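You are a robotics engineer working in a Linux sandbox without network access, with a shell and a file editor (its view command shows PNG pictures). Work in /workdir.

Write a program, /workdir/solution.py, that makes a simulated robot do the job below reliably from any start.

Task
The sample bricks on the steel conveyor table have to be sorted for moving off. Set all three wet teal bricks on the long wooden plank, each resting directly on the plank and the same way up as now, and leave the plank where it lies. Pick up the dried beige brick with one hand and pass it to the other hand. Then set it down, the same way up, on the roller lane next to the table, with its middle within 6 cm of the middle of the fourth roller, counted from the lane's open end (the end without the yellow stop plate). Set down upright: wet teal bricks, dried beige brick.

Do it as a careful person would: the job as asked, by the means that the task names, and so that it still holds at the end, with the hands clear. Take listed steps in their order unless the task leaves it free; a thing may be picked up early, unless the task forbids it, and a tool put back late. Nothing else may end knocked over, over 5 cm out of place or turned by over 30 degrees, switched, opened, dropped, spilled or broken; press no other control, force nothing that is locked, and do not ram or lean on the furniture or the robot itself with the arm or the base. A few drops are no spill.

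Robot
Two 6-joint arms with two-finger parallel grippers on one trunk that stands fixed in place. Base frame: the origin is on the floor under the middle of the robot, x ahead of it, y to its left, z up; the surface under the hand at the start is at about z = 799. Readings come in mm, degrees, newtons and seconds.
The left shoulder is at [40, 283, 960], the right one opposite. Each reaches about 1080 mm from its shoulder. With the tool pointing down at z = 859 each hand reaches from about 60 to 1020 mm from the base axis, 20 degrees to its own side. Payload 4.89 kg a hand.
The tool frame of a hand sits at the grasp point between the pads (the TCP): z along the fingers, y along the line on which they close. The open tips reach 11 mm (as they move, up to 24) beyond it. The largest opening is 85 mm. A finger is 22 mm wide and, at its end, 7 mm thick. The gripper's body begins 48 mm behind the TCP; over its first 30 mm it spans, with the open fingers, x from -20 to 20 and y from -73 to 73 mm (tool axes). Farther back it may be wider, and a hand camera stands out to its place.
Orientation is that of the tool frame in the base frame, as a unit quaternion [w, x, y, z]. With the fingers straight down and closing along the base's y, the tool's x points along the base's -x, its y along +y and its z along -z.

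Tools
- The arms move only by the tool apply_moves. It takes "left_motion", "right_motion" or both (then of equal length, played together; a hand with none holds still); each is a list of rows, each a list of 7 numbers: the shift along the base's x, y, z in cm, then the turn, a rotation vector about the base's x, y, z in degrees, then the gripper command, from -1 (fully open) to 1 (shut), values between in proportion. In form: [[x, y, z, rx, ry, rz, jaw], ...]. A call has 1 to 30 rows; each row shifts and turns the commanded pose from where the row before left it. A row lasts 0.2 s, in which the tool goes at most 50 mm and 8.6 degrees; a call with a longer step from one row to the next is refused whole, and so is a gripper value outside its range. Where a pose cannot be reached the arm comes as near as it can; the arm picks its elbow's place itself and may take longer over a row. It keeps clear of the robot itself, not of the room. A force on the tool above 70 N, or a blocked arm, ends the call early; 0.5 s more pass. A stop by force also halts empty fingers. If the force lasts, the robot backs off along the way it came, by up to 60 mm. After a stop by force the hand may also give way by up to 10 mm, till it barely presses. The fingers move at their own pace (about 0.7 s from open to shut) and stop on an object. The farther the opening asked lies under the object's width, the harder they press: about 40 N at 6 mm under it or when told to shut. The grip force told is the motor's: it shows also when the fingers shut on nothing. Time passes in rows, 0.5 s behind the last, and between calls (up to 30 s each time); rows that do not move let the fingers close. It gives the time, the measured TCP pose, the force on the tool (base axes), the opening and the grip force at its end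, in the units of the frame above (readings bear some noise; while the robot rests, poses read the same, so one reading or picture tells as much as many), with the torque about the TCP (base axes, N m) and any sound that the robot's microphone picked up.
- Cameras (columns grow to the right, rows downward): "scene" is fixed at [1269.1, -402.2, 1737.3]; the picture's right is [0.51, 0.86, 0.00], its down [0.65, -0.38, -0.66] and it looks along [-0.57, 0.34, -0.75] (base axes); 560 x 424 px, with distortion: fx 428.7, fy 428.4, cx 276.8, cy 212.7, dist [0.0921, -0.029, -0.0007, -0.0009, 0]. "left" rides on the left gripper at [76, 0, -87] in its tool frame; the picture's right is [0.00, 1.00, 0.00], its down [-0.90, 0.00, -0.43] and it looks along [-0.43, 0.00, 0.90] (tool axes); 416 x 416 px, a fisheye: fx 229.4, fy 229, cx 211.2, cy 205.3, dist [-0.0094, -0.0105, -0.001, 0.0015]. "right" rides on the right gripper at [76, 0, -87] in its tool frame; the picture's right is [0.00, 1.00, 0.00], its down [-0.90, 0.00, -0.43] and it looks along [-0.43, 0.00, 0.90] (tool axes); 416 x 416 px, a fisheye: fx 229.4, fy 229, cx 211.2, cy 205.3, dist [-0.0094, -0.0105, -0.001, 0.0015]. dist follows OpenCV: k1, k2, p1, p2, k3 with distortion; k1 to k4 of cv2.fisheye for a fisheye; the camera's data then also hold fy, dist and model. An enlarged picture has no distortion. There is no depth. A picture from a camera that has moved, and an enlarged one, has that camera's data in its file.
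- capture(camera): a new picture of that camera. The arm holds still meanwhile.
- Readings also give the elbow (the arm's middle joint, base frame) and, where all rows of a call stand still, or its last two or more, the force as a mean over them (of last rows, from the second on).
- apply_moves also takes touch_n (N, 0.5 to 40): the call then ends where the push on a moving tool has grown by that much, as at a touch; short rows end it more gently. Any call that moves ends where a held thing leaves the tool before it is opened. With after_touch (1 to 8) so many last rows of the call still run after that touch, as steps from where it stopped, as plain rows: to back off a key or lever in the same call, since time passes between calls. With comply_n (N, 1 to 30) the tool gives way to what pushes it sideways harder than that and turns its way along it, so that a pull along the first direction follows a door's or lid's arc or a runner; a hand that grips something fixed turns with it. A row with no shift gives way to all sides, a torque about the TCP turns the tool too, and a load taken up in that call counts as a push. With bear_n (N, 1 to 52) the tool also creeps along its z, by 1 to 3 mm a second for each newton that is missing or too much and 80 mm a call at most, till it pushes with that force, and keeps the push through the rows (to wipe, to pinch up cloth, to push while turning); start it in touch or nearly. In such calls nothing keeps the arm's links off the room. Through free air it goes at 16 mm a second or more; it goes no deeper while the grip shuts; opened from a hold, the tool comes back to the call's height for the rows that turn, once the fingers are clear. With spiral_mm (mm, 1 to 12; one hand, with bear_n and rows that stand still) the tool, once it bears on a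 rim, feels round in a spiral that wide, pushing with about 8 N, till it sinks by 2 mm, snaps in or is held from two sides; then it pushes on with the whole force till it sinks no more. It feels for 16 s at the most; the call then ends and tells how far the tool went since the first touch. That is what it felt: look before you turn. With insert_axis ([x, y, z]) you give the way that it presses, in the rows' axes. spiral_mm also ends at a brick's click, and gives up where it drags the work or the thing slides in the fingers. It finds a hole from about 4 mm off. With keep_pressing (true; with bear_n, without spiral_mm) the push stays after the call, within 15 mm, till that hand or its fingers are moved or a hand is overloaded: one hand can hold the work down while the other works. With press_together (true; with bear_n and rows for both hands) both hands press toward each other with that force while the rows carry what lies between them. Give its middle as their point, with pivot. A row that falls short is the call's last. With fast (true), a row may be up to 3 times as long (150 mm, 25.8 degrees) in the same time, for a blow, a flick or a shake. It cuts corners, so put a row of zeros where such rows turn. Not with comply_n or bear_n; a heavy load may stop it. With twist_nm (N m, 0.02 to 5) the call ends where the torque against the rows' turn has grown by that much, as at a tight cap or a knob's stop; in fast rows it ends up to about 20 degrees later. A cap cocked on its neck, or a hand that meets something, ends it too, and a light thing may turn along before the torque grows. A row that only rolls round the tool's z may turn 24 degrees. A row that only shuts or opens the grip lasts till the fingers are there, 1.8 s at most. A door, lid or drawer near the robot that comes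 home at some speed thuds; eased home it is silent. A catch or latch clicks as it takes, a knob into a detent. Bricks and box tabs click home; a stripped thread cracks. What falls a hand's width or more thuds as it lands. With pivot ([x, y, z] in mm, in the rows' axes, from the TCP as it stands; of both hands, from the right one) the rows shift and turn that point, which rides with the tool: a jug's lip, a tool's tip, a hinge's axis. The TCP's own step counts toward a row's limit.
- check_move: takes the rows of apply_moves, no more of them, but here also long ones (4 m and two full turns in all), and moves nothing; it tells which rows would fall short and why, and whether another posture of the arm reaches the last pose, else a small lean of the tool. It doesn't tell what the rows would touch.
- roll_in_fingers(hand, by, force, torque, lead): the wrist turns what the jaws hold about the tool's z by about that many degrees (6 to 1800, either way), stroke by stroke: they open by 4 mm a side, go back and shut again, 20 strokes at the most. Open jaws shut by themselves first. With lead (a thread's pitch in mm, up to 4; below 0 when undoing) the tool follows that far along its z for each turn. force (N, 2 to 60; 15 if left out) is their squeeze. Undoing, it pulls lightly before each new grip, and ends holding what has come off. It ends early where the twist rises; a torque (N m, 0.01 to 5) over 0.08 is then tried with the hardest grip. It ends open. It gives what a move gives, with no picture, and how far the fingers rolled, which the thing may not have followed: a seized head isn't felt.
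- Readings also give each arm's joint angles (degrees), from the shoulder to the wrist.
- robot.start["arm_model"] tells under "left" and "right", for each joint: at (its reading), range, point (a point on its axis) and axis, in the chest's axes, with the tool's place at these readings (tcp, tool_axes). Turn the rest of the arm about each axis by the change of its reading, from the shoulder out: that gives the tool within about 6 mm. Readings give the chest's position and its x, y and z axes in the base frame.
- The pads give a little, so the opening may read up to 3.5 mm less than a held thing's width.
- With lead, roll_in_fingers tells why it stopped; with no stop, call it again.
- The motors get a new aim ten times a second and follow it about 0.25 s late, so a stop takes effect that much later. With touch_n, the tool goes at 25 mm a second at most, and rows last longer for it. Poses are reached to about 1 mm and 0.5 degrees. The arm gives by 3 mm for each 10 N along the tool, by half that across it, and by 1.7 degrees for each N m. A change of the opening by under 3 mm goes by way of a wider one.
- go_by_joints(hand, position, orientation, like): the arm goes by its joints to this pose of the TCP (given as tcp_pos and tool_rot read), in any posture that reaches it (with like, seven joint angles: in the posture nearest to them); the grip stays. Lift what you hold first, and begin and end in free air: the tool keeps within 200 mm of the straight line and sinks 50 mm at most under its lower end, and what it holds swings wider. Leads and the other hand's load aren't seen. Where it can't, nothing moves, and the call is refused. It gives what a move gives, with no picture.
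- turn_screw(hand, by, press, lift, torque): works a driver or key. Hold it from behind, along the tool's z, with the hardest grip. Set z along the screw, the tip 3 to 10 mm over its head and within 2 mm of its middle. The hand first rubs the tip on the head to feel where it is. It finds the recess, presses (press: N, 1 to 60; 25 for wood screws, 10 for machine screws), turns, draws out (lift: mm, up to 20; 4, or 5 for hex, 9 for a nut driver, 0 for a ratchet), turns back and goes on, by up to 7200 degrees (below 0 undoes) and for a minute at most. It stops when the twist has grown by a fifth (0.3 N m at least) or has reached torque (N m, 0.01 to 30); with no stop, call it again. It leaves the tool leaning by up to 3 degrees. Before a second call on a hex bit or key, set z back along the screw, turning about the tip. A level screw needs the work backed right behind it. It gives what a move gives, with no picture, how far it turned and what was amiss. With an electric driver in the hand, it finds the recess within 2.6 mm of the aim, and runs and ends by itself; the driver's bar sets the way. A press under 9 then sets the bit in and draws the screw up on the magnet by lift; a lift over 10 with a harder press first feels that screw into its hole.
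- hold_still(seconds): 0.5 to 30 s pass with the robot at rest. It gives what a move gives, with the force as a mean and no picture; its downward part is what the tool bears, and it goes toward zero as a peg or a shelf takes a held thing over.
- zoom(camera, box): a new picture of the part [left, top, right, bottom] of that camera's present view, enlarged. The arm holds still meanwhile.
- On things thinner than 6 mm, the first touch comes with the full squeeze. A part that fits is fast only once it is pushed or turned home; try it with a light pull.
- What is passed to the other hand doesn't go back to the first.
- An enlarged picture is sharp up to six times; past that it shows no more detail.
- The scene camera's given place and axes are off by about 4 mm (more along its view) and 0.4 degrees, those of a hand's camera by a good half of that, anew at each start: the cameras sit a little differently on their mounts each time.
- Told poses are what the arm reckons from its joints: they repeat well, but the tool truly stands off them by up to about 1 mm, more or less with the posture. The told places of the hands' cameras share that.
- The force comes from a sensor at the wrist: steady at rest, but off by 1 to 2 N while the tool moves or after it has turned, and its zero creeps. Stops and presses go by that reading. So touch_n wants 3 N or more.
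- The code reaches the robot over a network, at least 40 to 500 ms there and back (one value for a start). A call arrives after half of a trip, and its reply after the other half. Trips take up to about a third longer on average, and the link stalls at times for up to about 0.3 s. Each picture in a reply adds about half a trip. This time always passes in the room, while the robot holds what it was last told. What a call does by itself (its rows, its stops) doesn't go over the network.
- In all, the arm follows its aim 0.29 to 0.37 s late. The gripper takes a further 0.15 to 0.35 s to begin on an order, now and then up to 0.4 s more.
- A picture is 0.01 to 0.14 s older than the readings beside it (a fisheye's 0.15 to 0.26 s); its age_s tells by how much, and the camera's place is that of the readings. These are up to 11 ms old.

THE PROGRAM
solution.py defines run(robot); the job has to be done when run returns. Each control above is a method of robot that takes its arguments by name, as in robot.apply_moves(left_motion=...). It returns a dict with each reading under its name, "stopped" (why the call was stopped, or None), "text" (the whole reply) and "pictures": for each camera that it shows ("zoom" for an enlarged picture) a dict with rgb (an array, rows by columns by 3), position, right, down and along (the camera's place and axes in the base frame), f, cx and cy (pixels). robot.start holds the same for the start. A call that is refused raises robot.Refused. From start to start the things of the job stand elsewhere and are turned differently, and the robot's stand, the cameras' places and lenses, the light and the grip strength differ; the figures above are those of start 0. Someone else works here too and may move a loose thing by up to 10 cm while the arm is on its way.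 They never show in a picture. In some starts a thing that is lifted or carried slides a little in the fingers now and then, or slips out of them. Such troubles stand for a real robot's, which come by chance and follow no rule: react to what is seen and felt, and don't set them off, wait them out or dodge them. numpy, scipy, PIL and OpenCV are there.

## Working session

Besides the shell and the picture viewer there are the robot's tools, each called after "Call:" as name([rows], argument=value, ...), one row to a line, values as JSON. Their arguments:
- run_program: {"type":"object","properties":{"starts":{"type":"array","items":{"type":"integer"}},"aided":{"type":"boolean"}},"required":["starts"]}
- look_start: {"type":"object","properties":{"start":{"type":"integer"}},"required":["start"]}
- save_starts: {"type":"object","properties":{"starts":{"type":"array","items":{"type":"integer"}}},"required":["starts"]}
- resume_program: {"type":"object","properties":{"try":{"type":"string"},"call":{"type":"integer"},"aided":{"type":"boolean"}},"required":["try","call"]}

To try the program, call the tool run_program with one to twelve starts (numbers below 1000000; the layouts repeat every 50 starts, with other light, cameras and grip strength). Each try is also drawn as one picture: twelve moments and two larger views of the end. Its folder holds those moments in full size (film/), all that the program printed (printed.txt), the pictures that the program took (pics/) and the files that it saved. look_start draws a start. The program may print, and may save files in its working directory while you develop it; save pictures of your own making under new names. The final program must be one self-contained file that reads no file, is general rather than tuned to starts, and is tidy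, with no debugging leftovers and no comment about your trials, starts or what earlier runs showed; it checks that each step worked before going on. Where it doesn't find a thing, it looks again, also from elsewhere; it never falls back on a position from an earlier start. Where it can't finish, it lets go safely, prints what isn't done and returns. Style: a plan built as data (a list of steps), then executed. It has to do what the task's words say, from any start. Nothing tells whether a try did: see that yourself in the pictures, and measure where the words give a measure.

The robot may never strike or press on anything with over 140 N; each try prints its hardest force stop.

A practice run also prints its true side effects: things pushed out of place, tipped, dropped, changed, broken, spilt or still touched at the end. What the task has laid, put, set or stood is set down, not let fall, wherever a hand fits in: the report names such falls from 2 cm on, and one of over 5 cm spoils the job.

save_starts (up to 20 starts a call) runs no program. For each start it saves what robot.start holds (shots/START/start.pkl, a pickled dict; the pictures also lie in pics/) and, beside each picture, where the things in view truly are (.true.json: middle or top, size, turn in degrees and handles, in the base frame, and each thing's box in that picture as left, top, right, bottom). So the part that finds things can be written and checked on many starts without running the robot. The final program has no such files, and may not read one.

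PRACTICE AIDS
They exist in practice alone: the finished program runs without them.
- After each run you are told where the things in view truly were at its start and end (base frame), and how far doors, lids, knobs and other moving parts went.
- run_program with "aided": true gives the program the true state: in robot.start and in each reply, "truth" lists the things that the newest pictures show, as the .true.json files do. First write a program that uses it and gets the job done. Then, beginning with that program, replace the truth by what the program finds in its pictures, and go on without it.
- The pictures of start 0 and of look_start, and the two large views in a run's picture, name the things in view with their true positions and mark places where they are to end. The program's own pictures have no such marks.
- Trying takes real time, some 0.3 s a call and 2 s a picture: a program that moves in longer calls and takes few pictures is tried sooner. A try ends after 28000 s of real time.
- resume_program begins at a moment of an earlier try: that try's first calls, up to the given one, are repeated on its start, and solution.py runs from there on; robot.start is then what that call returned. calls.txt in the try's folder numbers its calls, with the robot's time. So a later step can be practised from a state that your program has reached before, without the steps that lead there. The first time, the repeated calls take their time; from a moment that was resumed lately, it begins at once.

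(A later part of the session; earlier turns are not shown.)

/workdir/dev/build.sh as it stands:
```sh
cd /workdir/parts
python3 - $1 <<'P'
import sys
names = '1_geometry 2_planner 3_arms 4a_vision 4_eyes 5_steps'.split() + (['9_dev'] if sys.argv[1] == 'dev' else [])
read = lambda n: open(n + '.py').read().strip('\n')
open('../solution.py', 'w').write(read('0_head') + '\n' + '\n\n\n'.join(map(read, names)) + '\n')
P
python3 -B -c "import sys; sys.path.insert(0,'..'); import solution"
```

Call:
run_program(starts=[81,84,259], aided=true)

```text
start 81: the program ran to its end; ended at 778 s after 399 calls; force stops 0; side effects: none; picture: runs/038_start81/film.png
truly, at the start (base frame, mm): wet brick middle [478.0, 350.0, 860.0], turned 0.0 degrees; wooden plank middle [729.0, 269.0, 811.0], turned 177.0 degrees; wet brick middle [478.0, -10.0, 860.0], turned 0.0 degrees; wet brick middle [508.0, 164.0, 860.0], turned -51.0 degrees; dried brick middle [491.0, 454.0, 856.0], turned 172.0 degrees; roller lane top [520.0, -330.0, 800.0], turned -90.0 degrees; second lane roller middle [469.0, -330.0, 780.0], turned to 0.0 degrees (shut 0.0, open 360.0); third lane roller middle [513.0, -330.0, 780.0], turned to 0.0 degrees (shut 0.0, open 360.0); first lane roller middle [425.0, -330.0, 780.0], turned to 0.0 degrees (shut 0.0, open 360.0); fourth lane roller middle [557.0, -330.0, 780.0], turned to 0.0 degrees (shut 0.0, open 360.0); fifth lane roller middle [601.0, -330.0, 780.0], turned to 0.0 degrees (shut 0.0, open 360.0); sixth lane roller middle [645.0, -330.0, 780.0], turned to 0.0 degrees (shut 0.0, open 360.0); seventh lane roller middle [689.0, -330.0, 780.0], turned to 0.0 degrees (shut 0.0, open 360.0); spanner middle [908.0, 90.0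, 804.0], turned -98.0 degrees; rubber mallet middle [928.0, 420.0, 829.0], turned -86.0 degrees; eighth lane roller middle [733.0, -330.0, 780.0], turned to 0.0 degrees (shut 0.0, open 360.0)
truly, at the end (base frame, mm): wet brick middle [712.0, 333.0, 882.0], turned -3.0 degrees; wooden plank middle [731.0, 269.0, 811.0], turned 177.0 degrees; wet brick middle [694.0, -27.0, 882.0], turned -3.0 degrees; wet brick middle [705.0, 188.0, 882.0], turned -3.0 degrees; dried brick middle [556.0, -328.0, 856.0], turned 180.0 degrees; first lane roller middle [425.0, -330.0, 780.0], turned to 0.0 degrees (shut 0.0, open 360.0); second lane roller middle [469.0, -330.0, 780.0], turned to 0.0 degrees (shut 0.0, open 360.0)
truly, parts that move: second lane roller turns from 0 (shut) to 360 (open) degrees: 0 at the start, 0 to 0 on the way, 0 at the end; third lane roller turns from 0 (shut) to 360 (open) degrees: 0 at the start, 0 to 0 on the way, 0 at the end; first lane roller turns from 0 (shut) to 360 (open) degrees: 0 at the start, 0 to 0 on the way, 0 at the end; fourth lane roller turns from 0 (shut) to 360 (open) degrees: 0 at the start, 0 to 0 on the way, 0 at the end; fifth lane roller turns from 0 (shut) to 360 (open) degrees: 0 at the start, 0 to 0 on the way, 0 at the end; sixth lane roller turns from 0 (shut) to 360 (open) degrees: 0 at the start, 0 to 0 on the way, 0 at the end; seventh lane roller turns from 0 (shut) to 360 (open) degrees: 0 at the start, 0 to 0 on the way, 0 at the end; eighth lane roller turns from 0 (shut) to 360 (open) degrees: 0 at the start, 0 to 0 on the way, 0 at the end
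While trying to prop the third wet brick on the plank: the brick has slid to the finger tips and needs a new grip

start 84: the program ran to its end; ended at 571 s after 301 calls; force stops 0; side effects: none; picture: runs/038_start84/film.png
truly, at the start (base frame, mm): wet brick middle [660.0, 616.0, 860.0], turned 118.0 degrees; wooden plank middle [890.0, 348.0, 811.0], turned 178.0 degrees; wet brick middle [650.0, 63.0, 860.0], turned 60.0 degrees; wet brick middle [643.0, 332.0, 860.0], turned 146.0 degrees; dried brick middle [608.0, 881.0, 856.0], turned -65.0 degrees; roller lane top [620.0, -330.0, 800.0], turned -90.0 degrees; first lane roller middle [525.0, -330.0, 780.0], turned to 0.0 degrees (shut 0.0, open 360.0); second lane roller middle [569.0, -330.0, 780.0], turned to 0.0 degrees (shut 0.0, open 360.0); third lane roller middle [613.0, -330.0, 780.0], turned to 0.0 degrees (shut 0.0, open 360.0); fourth lane roller middle [657.0, -330.0, 780.0], turned to 0.0 degrees (shut 0.0, open 360.0); fifth lane roller middle [701.0, -330.0, 780.0], turned to 0.0 degrees (shut 0.0, open 360.0); sixth lane roller middle [745.0, -330.0, 780.0], turned to 0.0 degrees (shut 0.0, open 360.0)
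truly, at the end (base frame, mm): wet brick middle [883.0, 644.0, 882.0], turned 177.0 degrees; wooden plank middle [892.0, 348.0, 811.0], turned 178.0 degrees; wet brick middle [854.0, 61.0, 882.0], turned -2.0 degrees; wet brick middle [872.0, 388.0, 882.0], turned 177.0 degrees; dried brick middle [652.0, -323.0, 856.0], turned 180.0 degrees
truly, parts that move: first lane roller turns from 0 (shut) to 360 (open) degrees: 0 at the start, 0 to 0 on the way, 0 at the end; second lane roller turns from 0 (shut) to 360 (open) degrees: 0 at the start, 0 to 0 on the way, 0 at the end; third lane roller turns from 0 (shut) to 360 (open) degrees: 0 at the start, 0 to 0 on the way, 0 at the end; fourth lane roller turns from 0 (shut) to 360 (open) degrees: 0 at the start, 0 to 0 on the way, 0 at the end; fifth lane roller turns from 0 (shut) to 360 (open) degrees: 0 at the start, 0 to 0 on the way, 0 at the end; sixth lane roller turns from 0 (shut) to 360 (open) degrees: 0 at the start, 0 to 0 on the way, 0 at the end; eighth lane roller turns from 0 (shut) to 360 (open) degrees: 0 at the start, 0 to 0 on the way, 0 at the end; seventh lane roller turns from 0 (shut) to 360 (open) degrees: 0 at the start, 0 to 0 on the way, 0 at the end

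start 259: the program ran to its end; ended at 594 s after 331 calls; force stops 1, the hardest at 70 N; side effects: none; picture: runs/038_start259/film.png
truly, at the start (base frame, mm): wet brick middle [721.0, 218.0, 860.0], turned -178.0 degrees; wooden plank middle [988.0, 300.0, 811.0], turned 0.0 degrees; wet brick middle [728.0, -10.0, 860.0], turned 0.0 degrees; wet brick middle [693.0, 92.0, 860.0], turned 177.0 degrees; dried brick middle [763.0, 596.0, 856.0], turned 159.0 degrees; roller lane top [620.0, -330.0, 800.0], turned -90.0 degrees; third lane roller middle [613.0, -330.0, 780.0], turned to 0.0 degrees (shut 0.0, open 360.0); second lane roller middle [569.0, -330.0, 780.0], turned to 0.0 degrees (shut 0.0, open 360.0); fourth lane roller middle [657.0, -330.0, 780.0], turned to 0.0 degrees (shut 0.0, open 360.0); first lane roller middle [525.0, -330.0, 780.0], turned to 0.0 degrees (shut 0.0, open 360.0); fifth lane roller middle [701.0, -330.0, 780.0], turned to 0.0 degrees (shut 0.0, open 360.0); sixth lane roller middle [745.0, -330.0, 780.0], turned to 0.0 degrees (shut 0.0, open 360.0); seventh lane roller middle [789.0, -330.0, 780.0], turned to 0.0 degrees (shut 0.0, open 360.0); eighth lane roller middle [833.0, -330.0, 780.0], turned to 0.0 degrees (shut 0.0, open 360.0)
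truly, at the end (base frame, mm): wet brick middle [970.0, 262.0, 882.0], turned 179.0 degrees; wooden plank middle [989.0, 300.0, 811.0], turned 0.0 degrees; wet brick middle [970.0, 0.0, 882.0], turned 0.0 degrees; wet brick middle [970.0, 131.0, 882.0], turned 179.0 degrees; dried brick middle [659.0, -333.0, 856.0], turned 0.0 degrees; roller lane top [620.0, -330.0, 800.0], turned -90.0 degrees
truly, parts that move: third lane roller turns from 0 (shut) to 360 (open) degrees: 0 at the start, 0 to 0 on the way, 0 at the end; second lane roller turns from 0 (shut) to 360 (open) degrees: 0 at the start, 0 to 0 on the way, 0 at the end; fourth lane roller turns from 0 (shut) to 360 (open) degrees: 0 at the start, 0 to 0 on the way, 0 at the end; first lane roller turns from 0 (shut) to 360 (open) degrees: 0 at the start, 0 to 0 on the way, 0 at the end; fifth lane roller turns from 0 (shut) to 360 (open) degrees: 0 at the start, 0 to 0 on the way, 0 at the end; sixth lane roller turns from 0 (shut) to 360 (open) degrees: 0 at the start, 0 to 0 on the way, 0 at the end; seventh lane roller turns from 0 (shut) to 360 (open) degrees: 0 at the start, 0 to 0 on the way, 0 at the end; eighth lane roller turns from 0 (shut) to 360 (open) degrees: 0 at the start, 0 to 0 on the way, 0 at the end
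```

```bash
cd /workdir; grep -n -B3 -A9 "parting c" runs/038_start81/trace.txt | cut -c1-200; echo; grep -n -B1 -A8 "parting c" runs/038_start259/trace.txt | cut -c1-200; echo; grep -n -B12 -A12 "STOP" runs/038_start259/trace.txt | cut -c1-260 | tail -70
```

```text
1-13 survey [478.5 -10.7 860. ] y0 e1 | [477.7 350.2 860. ] y0 e0 | [508.1 163.5 860. ] y-51 e1 | [490.2 454.1 856.5] y-8 e1 | [727.6 269.3 811. ] y-3 e1 r4 [ 560. -328.] F0 [ 1 -4 -4] [0 1 0]
2-   plan ['c753 y-11 0>-300 n5 up8 s0', 'c1448 y163 -51>-61 n5 up7 s0']
3:   parting c16 along 216.0 [477.7 350.2   0.2] > [477.6 343.6  -2.8]
4-38 close_on l [567 350 920   0   0   0] F [ 0 -4  0] w 75.9 g 42 | [478 350 860] y0 t0 in [-89   0 -60] 
5-39 drag l [568 352 920   0   0   0] F [  4   1 -16] w 75.9 g 44 | [478 351 860] y0 t0 in [-89  -1 -60] 
6-41 drag l [567 339 920  -3   0   0] F [  2  -2 -12] w 75.9 g 42 | [478 343 860] y-3 t0 in [-90  -1 -60] 
7-43 drag l [568 340 921  -3   0   0] F [ 2 -3 -9] w 75.9 g 43 | [478 344 860] y-3 t0 in [-90   0 -61] 
8-44 relax l [568 340 921  -3   0   0] F [  5  -2 -10] w 75.9 g 43 | [478 344 860] y-3 t0 in [-90   0 -61] 
9-46 relax l [568 339 920  -3   0   0] F [-1 -1  1] w 75.9 g 42 | [479 343 860] y-3 t0 in [-89  -1 -60] 
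10-66 survey [478.4 -10.5 860. ] y0 e1 | [478.7 343.7 860. ] y-3 e1 | [508.1 163.9 860. ] y-51 e0 | [490.5 454.6 856.5] y-8 e1 | [727.9 269.7 811. ] y-3 e1 r4 [ 560. -328.] F0 [ 1 -4 -4] [0 1 0]
11-   plan ['c756 y-10 0>-300 n5 up8 s0', 'c1548 y164 -51>-82 n5 up20 s0', 'c718 y344 -3>60 n5 up8 s0']
12-90 close_on l [588 -10 895   0   0   0] F [ 1 -2  0] w 75.9 g 42 | [478 -10 860] y0 t0 in [-110    0  -35] 
--
82-398 relax l [606 341 921  -2 -14   0] F [-4  3  4] w 75.9 g 43 | [498 345 860] y-2 t0 in [-119    0  -33] 
83-418 survey [704.6 188.  882. ] y-3 e1 | [694.  -27.8 882. ] y-3 e1 | [498.3 345.4 860. ] y-2 e1 | [490.6 454.6 856.5] y-8 e1 | [731.3 269.2 811. ] y-2 e1 r4 [ 560. -328.] F0 [ 1 -5 -4] [0 0 0]
84-   plan []
85:   parting c1 along 236.0 [498.3 345.4  -2.4] > [497.8 338.8  -5.4]
86-440 close_on l [608 341 921  -2   0   0] F [-2 -4  0] w 75.9 g 42 | [499 345 860] y-2 t0 in [-109    1  -61] 
87-441 drag l [608 342 920  -2   0   0] F [ -3   0 -13] w 75.9 g 43 | [499 346 860] y-2 t0 in [-110    1  -60] 
88-443 drag l [609 329 921  -5   0   0] F [  4  -1 -16] w 75.9 g 43 | [499 339 860] y-5 t0 in [-110    0  -61] 
89-445 drag l [609 330 921  -5   0   0] F [ 4 -5 -8] w 75.9 g 43 | [499 339 860] y-5 t0 in [-110   -1  -61] 
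90-447 relax l [608 329 921  -6   0   0] F [ 0 -3 -2] w 75.9 g 43 | [499 339 860] y-5 t0 in [-109   -1  -61] 
91-465 survey [704.6 188.  882. ] y-3 e1 | [694.2 -27.7 882. ] y-3 e1 | [498.9 338.9 860. ] y-5 e0 | [490.3 454.2 856.5] y-8 e1 | [731. 269. 811.] y-3 e1 r4 [ 560. -328.] F0 [ 0 -5 -4] [0 0 0]
92-   plan ['c735 y339 -5>63 n5 up11 s0']
93-488 close_on l [609 329 895  -5   0   0] F [-3 -1  1] w 75.9 g 42 | [499 339 860] y-5 t0 in [-110    0  -36] 
94-489 drag l [609 329 895  -5   0   0] F [  0   0 -12] w 75.9 g 42 | [499 339 860] y-5 t0 in [-110    0  -36] 

2-   plan ['c723 y218 2>-40 n5 up8 s0']
3:   parting c1 along 236.0 [694.   92.1  -2.9] > [694.2  98.8   0.1]
4-37 close_on l [806  87 921  -3   0   0] F [-1 -4  0] w 76.2 g 32 | [693  92 860] y177 t0 in [-113    0  -62] 
5-38 drag l [806  87 921  -3   0   0] F [ 0 -4 -6] w 76.2 g 32 | [693  92 860] y177 t0 in [-113   -1  -61] 
6-40 drag l [807  98 921   0   0   0] F [-2 -5 -6] w 76.2 g 32 | [693  98 860] y180 t0 in [-114   -1  -61] 
7-41 drag l [807 100 921   0   0   0] F [-1 -4 -4] w 76.2 g 31 | [693  99 860] y-180 t0 in [-114   -1  -60] 
8-43 relax l [807 100 921   0   0   0] F [-2  0 -1] w 76.2 g 32 | [693  99 860] y-180 t0 in [-114   -1  -61] 
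9-60 survey [721.7 218.3 860. ] y2 e1 | [694.4  99.1 860. ] y0 e1 | [729.3  -9.8 860. ] y0 e1 | [762.9 597.5 856.5] y-21 e2 | [991.1 301.5 811. ] y-0 e3 r4 [ 664. -332.] F0 [-5  2 -5] [0 0 0]
10-   plan ['c734 y218 2>-40 n5 up8 s0', 'c885 y99 0>-170 n5 up7 s0', 'c893 y-10 0>-302 n5 up8 s12']
11-82 close_on l [832 223 895   2   0   0] F [-1 -2  3] w 76.2 g 32 | [721 218 860] y-178 t0 in [-111   -1  -35] 

87-413 push_wet l [789   3 920  -1 -10   0] F [-10  -2  -9] w 76.2 g 32 | [891   1 882] y-1 t0 in [ 94  -2 -54] 
88-   grip left [22.3 97.   9.4]  true [24.3 97.8  9.5]
89-417 push_wet l [828   3 920   0 -10   0] F [-10   1  -6] w 76.2 g 31 | [929   2 882] y0 t0 in [ 93  -1 -55] 
90-   grip left [22.8 97.3  9.7]  true [25.8 98.4  9.9]
91-420 push_wet l [868   1 921   0 -10   0] F [-10   2  -7] w 76.2 g 32 | [970   0 882] y0 t0 in [ 94  -1 -55] 
92-422 relax l [869   2 921   0 -10   0] F [-5 -5 -6] w 76.2 g 32 | [970   0 882] y-1 t0 in [ 93  -1 -55] 
93-423 relax l [869   2 921   0 -10   0] F [-2  5 -2] w 76.2 g 32 | [970   0 882] y-1 t0 in [ 93  -1 -56] 
94-441 survey [972.  263.3 882. ] y-0 e2 | [972.5 131.6 882. ] y-1 e3 | [972.7   0.6 882. ] y-0 e3 | [763.3 597.8 856.5] y-21 e2 | [994.4 301.4 811. ] y0 e6 r4 [ 664. -332.] F0 [-5  0 -5] [0 0 0]
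95-461 close_on l [745 603 895 -21 -26   0] F [-7 -4  4] w 71.7 g 32 | [763 596 856] y159 t0 in [  0   0 -43] 
96-468 pinch_dr l [764 598 952 -21   0   0] F [  0  -3 -29] w 71.7 g 32 | [765 597 909] y159 t23 in [  1   0 -43] 
97-471 carry l [764 598 969 -21   0   0] F [  0  -3 -30] w 71.7 g 31 | [765 597 926] y159 t24 in [  2  -1 -43] 
98-   grip left [100.6  93.3  23.7]  true [100.8  94.8  23.8]
99:474 carry l [703 599 965 -21   0   1] F [  0  -3 -30] w 71.0 g 31 | [704 599 918] y159 t24 in [  1   0 -47] STOP stopped in row 9 (left hand): the force on the tool passed its limit at 70 N (the readings are from after the 
100-   grip left [99.6 97.6 23.8]  true [99.2 98.7 23.8]
101-479 carry l [678 598 967 -21   0   0] F [  0  -3 -30] w 71.0 g 31 | [679 597 920] y159 t24 in [  1   0 -47] 
102-   grip left [99.3 97.3 24. ]  true [99.5 99.3 24. ]
103-486 carry l [618 333 977 -55   0   0] F [  2  -4 -27] w 71.0 g 32 | [619 332 930] y125 t24 in [  1   0 -47] 
104-   grip left [99.6 97.4 23.9]  true [99.3 98.9 24.1]
105-493 carry l [561  69 974 -90   0   0] F [  3  -4 -25] w 71.0 g 32 | [561  67 928] y90 t24 in [  2   0 -46] 
106-   grip left [98.9 98.4 24. ]  true [99.1 98.3 24. ]
107-   grip left [98.5 98.2 24.2]  true [98.9 98.3 24. ]
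108-509 close_on r [561  34 954  90 -51   0] F [-1  0  1] w 71.7 g 32 | [561  67 928] y90 t24 in [  1   0 -42] 
109-514 swing_ov l [561 105 958 -90 -51   1] F [ -1  -4 -14] w 71.0 g 31 | [561  68 928] y90 t26 in [  1   0 -47] 
110-514 swing_ov r [561  67 971  90  -1   0] F [  3   6 -18] w 71.7 g 32 | [561  68 928] y90 t26 in [  0   0 -43] 
111-516 relax l [561 105 955 -91 -51   1] F [-2 -4 -9] w 71.0 g 32 | [561  67 926] y90 t27 in [  1   0 -48] 
```

```bash
cd /workdir; sh dev/build.sh final; awk 'length>120{print FILENAME": "FNR}' solution.py; cp solution.py dev/final_v3.py
```

```text
(no output)
```

Call:
run_program(starts=[36,37,38,39,40,41,42], aided=false)

```text
start 36: the program ran to its end; ended at 550 s after 296 calls; force stops 0; side effects: none; picture: runs/039_start36/film.png
truly, at the start (base frame, mm): wet brick middle [595.0, 299.0, 860.0], turned -4.0 degrees; wooden plank middle [880.0, 235.0, 811.0], turned 0.0 degrees; wet brick middle [654.0, -30.0, 860.0], turned 177.0 degrees; wet brick middle [633.0, 176.0, 860.0], turned 3.0 degrees; dried brick middle [619.0, 594.0, 856.0], turned -6.0 degrees; roller lane top [620.0, -330.0, 800.0], turned -90.0 degrees; first lane roller middle [525.0, -330.0, 780.0], turned to 0.0 degrees (shut 0.0, open 360.0); second lane roller middle [569.0, -330.0, 780.0], turned to 0.0 degrees (shut 0.0, open 360.0); third lane roller middle [613.0, -330.0, 780.0], turned to 0.0 degrees (shut 0.0, open 360.0); fourth lane roller middle [657.0, -330.0, 780.0], turned to 0.0 degrees (shut 0.0, open 360.0); fifth lane roller middle [701.0, -330.0, 780.0], turned to 0.0 degrees (shut 0.0, open 360.0); sixth lane roller middle [745.0, -330.0, 780.0], turned to 0.0 degrees (shut 0.0, open 360.0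)
truly, at the end (base frame, mm): wet brick middle [863.0, 306.0, 882.0], turned 0.0 degrees; wooden plank middle [883.0, 235.0, 811.0], turned 0.0 degrees; wet brick middle [860.0, -18.0, 882.0], turned -180.0 degrees; wet brick middle [864.0, 171.0, 882.0], turned 0.0 degrees; dried brick middle [663.0, -332.0, 856.0], turned 180.0 degrees
truly, parts that move: first lane roller turns from 0 (shut) to 360 (open) degrees: 0 at the start, 0 to 0 on the way, 0 at the end; second lane roller turns from 0 (shut) to 360 (open) degrees: 0 at the start, 0 to 0 on the way, 0 at the end; third lane roller turns from 0 (shut) to 360 (open) degrees: 0 at the start, 0 to 0 on the way, 0 at the end; fourth lane roller turns from 0 (shut) to 360 (open) degrees: 0 at the start, 0 to 0 on the way, 0 at the end; fifth lane roller turns from 0 (shut) to 360 (open) degrees: 0 at the start, 0 to 0 on the way, 0 at the end; sixth lane roller turns from 0 (shut) to 360 (open) degrees: 0 at the start, 0 to 0 on the way, 0 at the end; seventh lane roller turns from 0 (shut) to 360 (open) degrees: 0 at the start, 0 to 0 on the way, 0 at the end; eighth lane roller turns from 0 (shut) to 360 (open) degrees: 0 at the start, 0 to 0 on the way, 0 at the end

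start 37: the program ran to its end; ended at 462 s after 295 calls; force stops 0; side effects: none; picture: runs/039_start37/film.png
truly, at the start (base frame, mm): wet brick middle [511.0, 437.0, 860.0], turned 17.0 degrees; wooden plank middle [752.0, 341.0, 811.0], turned -1.0 degrees; wet brick middle [533.0, -38.0, 860.0], turned -53.0 degrees; wet brick middle [502.0, 208.0, 860.0], turned -162.0 degrees; dried brick middle [531.0, 647.0, 856.0], turned -76.0 degrees; roller lane top [520.0, -380.0, 800.0], turned -90.0 degrees; fourth lane roller middle [557.0, -380.0, 780.0], turned to 0.0 degrees (shut 0.0, open 360.0); third lane roller middle [513.0, -380.0, 780.0], turned to 0.0 degrees (shut 0.0, open 360.0); fifth lane roller middle [601.0, -380.0, 780.0], turned to 0.0 degrees (shut 0.0, open 360.0); second lane roller middle [469.0, -380.0, 780.0], turned to 0.0 degrees (shut 0.0, open 360.0); sixth lane roller middle [645.0, -380.0, 780.0], turned to 0.0 degrees (shut 0.0, open 360.0); first lane roller middle [425.0, -380.0, 780.0], turned to 0.0 degrees (shut 0.0, open 360.0); seventh lane roller middle [689.0, -380.0, 780.0], turned to 0.0 degrees (shut 0.0, open 360.0); eighth lane roller middle [733.0, -380.0, 780.0], turned to 0.0 degrees (shut 0.0, open 360.0); ninth lane roller middle [777.0, -380.0, 780.0], turned to 0.0 degrees (shut 0.0, open 360.0)
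truly, at the end (base frame, mm): wet brick middle [734.0, 392.0, 882.0], turned -2.0 degrees; wooden plank middle [753.0, 341.0, 811.0], turned -1.0 degrees; wet brick middle [727.0, 36.0, 882.0], turned -1.0 degrees; wet brick middle [729.0, 162.0, 882.0], turned 178.0 degrees; dried brick middle [560.0, -384.0, 856.0], turned -180.0 degrees; first lane roller middle [425.0, -380.0, 780.0], turned to 0.0 degrees (shut 0.0, open 360.0); second lane roller middle [469.0, -380.0, 780.0], turned to 0.0 degrees (shut 0.0, open 360.0); third lane roller middle [513.0, -380.0, 780.0], turned to 0.0 degrees (shut 0.0, open 360.0)
truly, parts that move: fourth lane roller turns from 0 (shut) to 360 (open) degrees: 0 at the start, 0 to 0 on the way, 0 at the end; third lane roller turns from 0 (shut) to 360 (open) degrees: 0 at the start, 0 to 0 on the way, 0 at the end; fifth lane roller turns from 0 (shut) to 360 (open) degrees: 0 at the start, 0 to 0 on the way, 0 at the end; second lane roller turns from 0 (shut) to 360 (open) degrees: 0 at the start, 0 to 0 on the way, 0 at the end; sixth lane roller turns from 0 (shut) to 360 (open) degrees: 0 at the start, 0 to 0 on the way, 0 at the end; first lane roller turns from 0 (shut) to 360 (open) degrees: 0 at the start, 0 to 0 on the way, 0 at the end; seventh lane roller turns from 0 (shut) to 360 (open) degrees: 0 at the start, 0 to 0 on the way, 0 at the end; eighth lane roller turns from 0 (shut) to 360 (open) degrees: 0 at the start, 0 to 0 on the way, 0 at the end

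start 38: the program ran to its end; ended at 486 s after 297 calls; force stops 0; side effects: none; picture: runs/039_start38/film.png
truly, at the start (base frame, mm): wet brick middle [553.0, 436.0, 860.0], turned -36.0 degrees; wooden plank middle [830.0, 403.0, 811.0], turned 0.0 degrees; wet brick middle [573.0, 146.0, 860.0], turned 171.0 degrees; wet brick middle [570.0, 273.0, 860.0], turned 0.0 degrees; dried brick middle [558.0, 805.0, 856.0], turned 163.0 degrees; roller lane top [570.0, -330.0, 800.0], turned -90.0 degrees; second lane roller middle [519.0, -330.0, 780.0], turned to 0.0 degrees (shut 0.0, open 360.0); third lane roller middle [563.0, -330.0, 780.0], turned to 0.0 degrees (shut 0.0, open 360.0); first lane roller middle [475.0, -330.0, 780.0], turned to 0.0 degrees (shut 0.0, open 360.0); fourth lane roller middle [607.0, -330.0, 780.0], turned to 0.0 degrees (shut 0.0, open 360.0); fifth lane roller middle [651.0, -330.0, 780.0], turned to 0.0 degrees (shut 0.0, open 360.0); sixth lane roller middle [695.0, -330.0, 780.0], turned to 0.0 degrees (shut 0.0, open 360.0); seventh lane roller middle [739.0, -330.0, 780.0], turned to 0.0 degrees (shut 0.0, open 360.0); eighth lane roller middle [783.0, -330.0, 780.0], turned to 0.0 degrees (shut 0.0, open 360.0)
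truly, at the end (base frame, mm): wet brick middle [813.0, 505.0, 882.0], turned 0.0 degrees; wooden plank middle [831.0, 403.0, 811.0], turned 0.0 degrees; wet brick middle [805.0, 145.0, 882.0], turned 180.0 degrees; wet brick middle [811.0, 271.0, 882.0], turned -1.0 degrees; dried brick middle [615.0, -332.0, 856.0], turned -1.0 degrees; first lane roller middle [475.0, -330.0, 780.0], turned to 0.6 degrees (shut 0.0, open 360.0)
truly, parts that move: second lane roller turns from 0 (shut) to 360 (open) degrees: 0 at the start, 0 to 0.6 on the way, 0.6 at the end; third lane roller turns from 0 (shut) to 360 (open) degrees: 0 at the start, 0 to 0.6 on the way, 0.6 at the end; first lane roller turns from 0 (shut) to 360 (open) degrees: 0 at the start, 0 to 0.6 on the way, 0.6 at the end; fourth lane roller turns from 0 (shut) to 360 (open) degrees: 0 at the start, 0 to 0.6 on the way, 0.6 at the end; fifth lane roller turns from 0 (shut) to 360 (open) degrees: 0 at the start, 0 to 0.6 on the way, 0.6 at the end; sixth lane roller turns from 0 (shut) to 360 (open) degrees: 0 at the start, 0 to 0.6 on the way, 0.6 at the end; seventh lane roller turns from 0 (shut) to 360 (open) degrees: 0 at the start, 0 to 0.6 on the way, 0.6 at the end; eighth lane roller turns from 0 (shut) to 360 (open) degrees: 0 at the start, 0 to 0.6 on the way, 0.6 at the end

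start 39: the program ran to its end; ended at 506 s after 312 calls; force stops 0; side effects: none; picture: runs/039_start39/film.png
truly, at the start (base frame, mm): wet brick middle [548.0, 592.0, 860.0], turned 1.0 degrees; wooden plank middle [820.0, 504.0, 811.0], turned 0.0 degrees; wet brick middle [600.0, 120.0, 860.0], turned -40.0 degrees; wet brick middle [540.0, 422.0, 860.0], turned -137.0 degrees; dried brick middle [542.0, 793.0, 856.0], turned -63.0 degrees; roller lane top [570.0, -280.0, 800.0], turned -90.0 degrees; second lane roller middle [519.0, -280.0, 780.0], turned to 0.0 degrees (shut 0.0, open 360.0); third lane roller middle [563.0, -280.0, 780.0], turned to 0.0 degrees (shut 0.0, open 360.0); first lane roller middle [475.0, -280.0, 780.0], turned to 0.0 degrees (shut 0.0, open 360.0); fourth lane roller middle [607.0, -280.0, 780.0], turned to 0.0 degrees (shut 0.0, open 360.0); fifth lane roller middle [651.0, -280.0, 780.0], turned to 0.0 degrees (shut 0.0, open 360.0); sixth lane roller middle [695.0, -280.0, 780.0], turned to 0.0 degrees (shut 0.0, open 360.0); seventh lane roller middle [739.0, -280.0, 780.0], turned to 0.0 degrees (shut 0.0, open 360.0); eighth lane roller middle [783.0, -280.0, 780.0], turned to 0.0 degrees (shut 0.0, open 360.0); ninth lane roller middle [827.0, -280.0, 780.0], turned to 0.0 degrees (shut 0.0, open 360.0)
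truly, at the end (base frame, mm): wet brick middle [802.0, 588.0, 882.0], turned -1.0 degrees; wooden plank middle [822.0, 504.0, 811.0], turned 0.0 degrees; wet brick middle [800.0, 212.0, 882.0], turned -1.0 degrees; wet brick middle [800.0, 341.0, 882.0], turned 179.0 degrees; dried brick middle [606.0, -277.0, 856.0], turned 180.0 degrees
truly, parts that move: second lane roller turns from 0 (shut) to 360 (open) degrees: 0 at the start, 0 to 0 on the way, 0 at the end; third lane roller turns from 0 (shut) to 360 (open) degrees: 0 at the start, 0 to 0 on the way, 0 at the end; first lane roller turns from 0 (shut) to 360 (open) degrees: 0 at the start, 0 to 0 on the way, 0 at the end; fourth lane roller turns from 0 (shut) to 360 (open) degrees: 0 at the start, 0 to 0 on the way, 0 at the end; fifth lane roller turns from 0 (shut) to 360 (open) degrees: 0 at the start, 0 to 0 on the way, 0 at the end; sixth lane roller turns from 0 (shut) to 360 (open) degrees: 0 at the start, 0 to 0 on the way, 0 at the end; seventh lane roller turns from 0 (shut) to 360 (open) degrees: 0 at the start, 0 to 0 on the way, 0 at the end; eighth lane roller turns from 0 (shut) to 360 (open) degrees: 0 at the start, 0 to 0 on the way, 0 at the end

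start 40: the program ran to its end; ended at 628 s after 337 calls; force stops 0; side effects: none; picture: runs/039_start40/film.png
truly, at the start (base frame, mm): wet brick middle [661.0, 279.0, 860.0], turned -173.0 degrees; wooden plank middle [968.0, 300.0, 811.0], turned 0.0 degrees; wet brick middle [695.0, -84.0, 860.0], turned -2.0 degrees; wet brick middle [708.0, 170.0, 860.0], turned 0.0 degrees; dried brick middle [753.0, 602.0, 856.0], turned 114.0 degrees; roller lane top [620.0, -330.0, 800.0], turned -90.0 degrees; first lane roller middle [525.0, -330.0, 780.0], turned to 0.0 degrees (shut 0.0, open 360.0); second lane roller middle [569.0, -330.0, 780.0], turned to 0.0 degrees (shut 0.0, open 360.0); third lane roller middle [613.0, -330.0, 780.0], turned to 0.0 degrees (shut 0.0, open 360.0); fourth lane roller middle [657.0, -330.0, 780.0], turned to 0.0 degrees (shut 0.0, open 360.0); fifth lane roller middle [701.0, -330.0, 780.0], turned to 0.0 degrees (shut 0.0, open 360.0); sixth lane roller middle [745.0, -330.0, 780.0], turned to 0.0 degrees (shut 0.0, open 360.0); seventh lane roller middle [789.0, -330.0, 780.0], turned to 0.0 degrees (shut 0.0, open 360.0); eighth lane roller middle [833.0, -330.0, 780.0], turned to 0.0 degrees (shut 0.0, open 360.0)
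truly, at the end (base frame, mm): wet brick middle [950.0, 293.0, 882.0], turned 179.0 degrees; wooden plank middle [969.0, 300.0, 811.0], turned 0.0 degrees; wet brick middle [949.0, 15.0, 882.0], turned -1.0 degrees; wet brick middle [949.0, 167.0, 882.0], turned 0.0 degrees; dried brick middle [658.0, -323.0, 856.0], turned 0.0 degrees
truly, parts that move: first lane roller turns from 0 (shut) to 360 (open) degrees: 0 at the start, 0 to 0.1 on the way, 0.1 at the end; second lane roller turns from 0 (shut) to 360 (open) degrees: 0 at the start, 0 to 0.1 on the way, 0.1 at the end; third lane roller turns from 0 (shut) to 360 (open) degrees: 0 at the start, 0 to 0.1 on the way, 0.1 at the end; fourth lane roller turns from 0 (shut) to 360 (open) degrees: 0 at the start, 0 to 0.1 on the way, 0.1 at the end; fifth lane roller turns from 0 (shut) to 360 (open) degrees: 0 at the start, 0 to 0.1 on the way, 0.1 at the end; sixth lane roller turns from 0 (shut) to 360 (open) degrees: 0 at the start, 0 to 0.1 on the way, 0.1 at the end; seventh lane roller turns from 0 (shut) to 360 (open) degrees: 0 at the start, 0 to 0.1 on the way, 0.1 at the end; eighth lane roller turns from 0 (shut) to 360 (open) degrees: 0 at the start, 0 to 0.1 on the way, 0.1 at the end
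While trying to prop the third wet brick on the plank: the brick has slid to the finger tips and needs a new grip

start 41: the program ran to its end; ended at 503 s after 308 calls; force stops 0; side effects: none; picture: runs/039_start41/film.png
truly, at the start (base frame, mm): wet brick middle [595.0, 472.0, 860.0], turned -159.0 degrees; wooden plank middle [880.0, 395.0, 811.0], turned 0.0 degrees; wet brick middle [657.0, -61.0, 860.0], turned 116.0 degrees; wet brick middle [626.0, 220.0, 860.0], turned 133.0 degrees; dried brick middle [657.0, 666.0, 856.0], turned -7.0 degrees; roller lane top [620.0, -380.0, 800.0], turned -90.0 degrees; second lane roller middle [569.0, -380.0, 780.0], turned to 0.0 degrees (shut 0.0, open 360.0); first lane roller middle [525.0, -380.0, 780.0], turned to 0.0 degrees (shut 0.0, open 360.0); third lane roller middle [613.0, -380.0, 780.0], turned to 0.0 degrees (shut 0.0, open 360.0); fourth lane roller middle [657.0, -380.0, 780.0], turned to 0.0 degrees (shut 0.0, open 360.0); fifth lane roller middle [701.0, -380.0, 780.0], turned to 0.0 degrees (shut 0.0, open 360.0); sixth lane roller middle [745.0, -380.0, 780.0], turned to 0.0 degrees (shut 0.0, open 360.0); seventh lane roller middle [789.0, -380.0, 780.0], turned to 0.0 degrees (shut 0.0, open 360.0); eighth lane roller middle [833.0, -380.0, 780.0], turned to 0.0 degrees (shut 0.0, open 360.0)
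truly, at the end (base frame, mm): wet brick middle [857.0, 443.0, 882.0], turned -180.0 degrees; wooden plank middle [881.0, 395.0, 811.0], turned 0.0 degrees; wet brick middle [860.0, 127.0, 882.0], turned -180.0 degrees; wet brick middle [858.0, 312.0, 882.0], turned -180.0 degrees; dried brick middle [665.0, -380.0, 856.0], turned 180.0 degrees
truly, parts that move: second lane roller turns from 0 (shut) to 360 (open) degrees: 0 at the start, 0 to 0.2 on the way, 0.2 at the end; first lane roller turns from 0 (shut) to 360 (open) degrees: 0 at the start, 0 to 0.2 on the way, 0.2 at the end; third lane roller turns from 0 (shut) to 360 (open) degrees: 0 at the start, 0 to 0.2 on the way, 0.2 at the end; fourth lane roller turns from 0 (shut) to 360 (open) degrees: 0 at the start, 0 to 0.2 on the way, 0.2 at the end; fifth lane roller turns from 0 (shut) to 360 (open) degrees: 0 at the start, 0 to 0.2 on the way, 0.2 at the end; sixth lane roller turns from 0 (shut) to 360 (open) degrees: 0 at the start, 0 to 0.2 on the way, 0.2 at the end; seventh lane roller turns from 0 (shut) to 360 (open) degrees: 0 at the start, 0 to 0.2 on the way, 0.2 at the end; eighth lane roller turns from 0 (shut) to 360 (open) degrees: 0 at the start, 0 to 0.2 on the way, 0.2 at the end

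start 42: the program ran to its end; ended at 682 s after 347 calls; force stops 1, the hardest at 70 N; side effects: none; picture: runs/039_start42/film.png
truly, at the start (base frame, mm): wet brick middle [607.0, 588.0, 860.0], turned 9.0 degrees; wooden plank middle [884.0, 302.0, 811.0], turned 175.0 degrees; wet brick middle [659.0, 7.0, 860.0], turned -79.0 degrees; wet brick middle [647.0, 286.0, 860.0], turned 87.0 degrees; dried brick middle [629.0, 811.0, 856.0], turned 55.0 degrees; roller lane top [620.0, -330.0, 800.0], turned -90.0 degrees; second lane roller middle [569.0, -330.0, 780.0], turned to 0.0 degrees (shut 0.0, open 360.0); third lane roller middle [613.0, -330.0, 780.0], turned to 0.0 degrees (shut 0.0, open 360.0); first lane roller middle [525.0, -330.0, 780.0], turned to 0.0 degrees (shut 0.0, open 360.0); fourth lane roller middle [657.0, -330.0, 780.0], turned to 0.0 degrees (shut 0.0, open 360.0); fifth lane roller middle [701.0, -330.0, 780.0], turned to 0.0 degrees (shut 0.0, open 360.0); sixth lane roller middle [745.0, -330.0, 780.0], turned to 0.0 degrees (shut 0.0, open 360.0); seventh lane roller middle [789.0, -330.0, 780.0], turned to 0.0 degrees (shut 0.0, open 360.0); eighth lane roller middle [833.0, -330.0, 780.0], turned to 0.0 degrees (shut 0.0, open 360.0); ninth lane roller middle [877.0, -330.0, 780.0], turned to 0.0 degrees (shut 0.0, open 360.0); tenth lane roller middle [921.0, -330.0, 780.0], turned to 0.0 degrees (shut 0.0, open 360.0)
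truly, at the end (base frame, mm): wet brick middle [885.0, 535.0, 882.0], turned -5.0 degrees; wooden plank middle [885.0, 302.0, 811.0], turned 175.0 degrees; wet brick middle [871.0, 398.0, 882.0], turned -5.0 degrees; wet brick middle [855.0, 205.0, 882.0], turned -5.0 degrees; dried brick middle [660.0, -328.0, 856.0], turned 180.0 degrees
truly, parts that move: second lane roller turns from 0 (shut) to 360 (open) degrees: 0 at the start, 0 to 0 on the way, -0 at the end; third lane roller turns from 0 (shut) to 360 (open) degrees: 0 at the start, 0 to 0 on the way, -0 at the end; first lane roller turns from 0 (shut) to 360 (open) degrees: 0 at the start, 0 to 0 on the way, -0 at the end; fourth lane roller turns from 0 (shut) to 360 (open) degrees: 0 at the start, 0 to 0 on the way, -0 at the end; fifth lane roller turns from 0 (shut) to 360 (open) degrees: 0 at the start, 0 to 0 on the way, -0 at the end; sixth lane roller turns from 0 (shut) to 360 (open) degrees: 0 at the start, 0 to 0 on the way, -0 at the end; seventh lane roller turns from 0 (shut) to 360 (open) degrees: 0 at the start, 0 to 0 on the way, -0 at the end; eighth lane roller turns from 0 (shut) to 360 (open) degrees: 0 at the start, 0 to 0 on the way, -0 at the end
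While trying to prop the second wet brick on the plank: the brick has slid to the finger tips and needs a new grip
```

```bash
cd /workdir; cmp solution.py dev/final_v3.py && cmp solution.py runs/039_start42/solution.py && echo same; ls runs | tail -9
```

```text
same
038_start81
038_start84
039_start36
039_start37
039_start38
039_start39
039_start40
039_start41
039_start42
```

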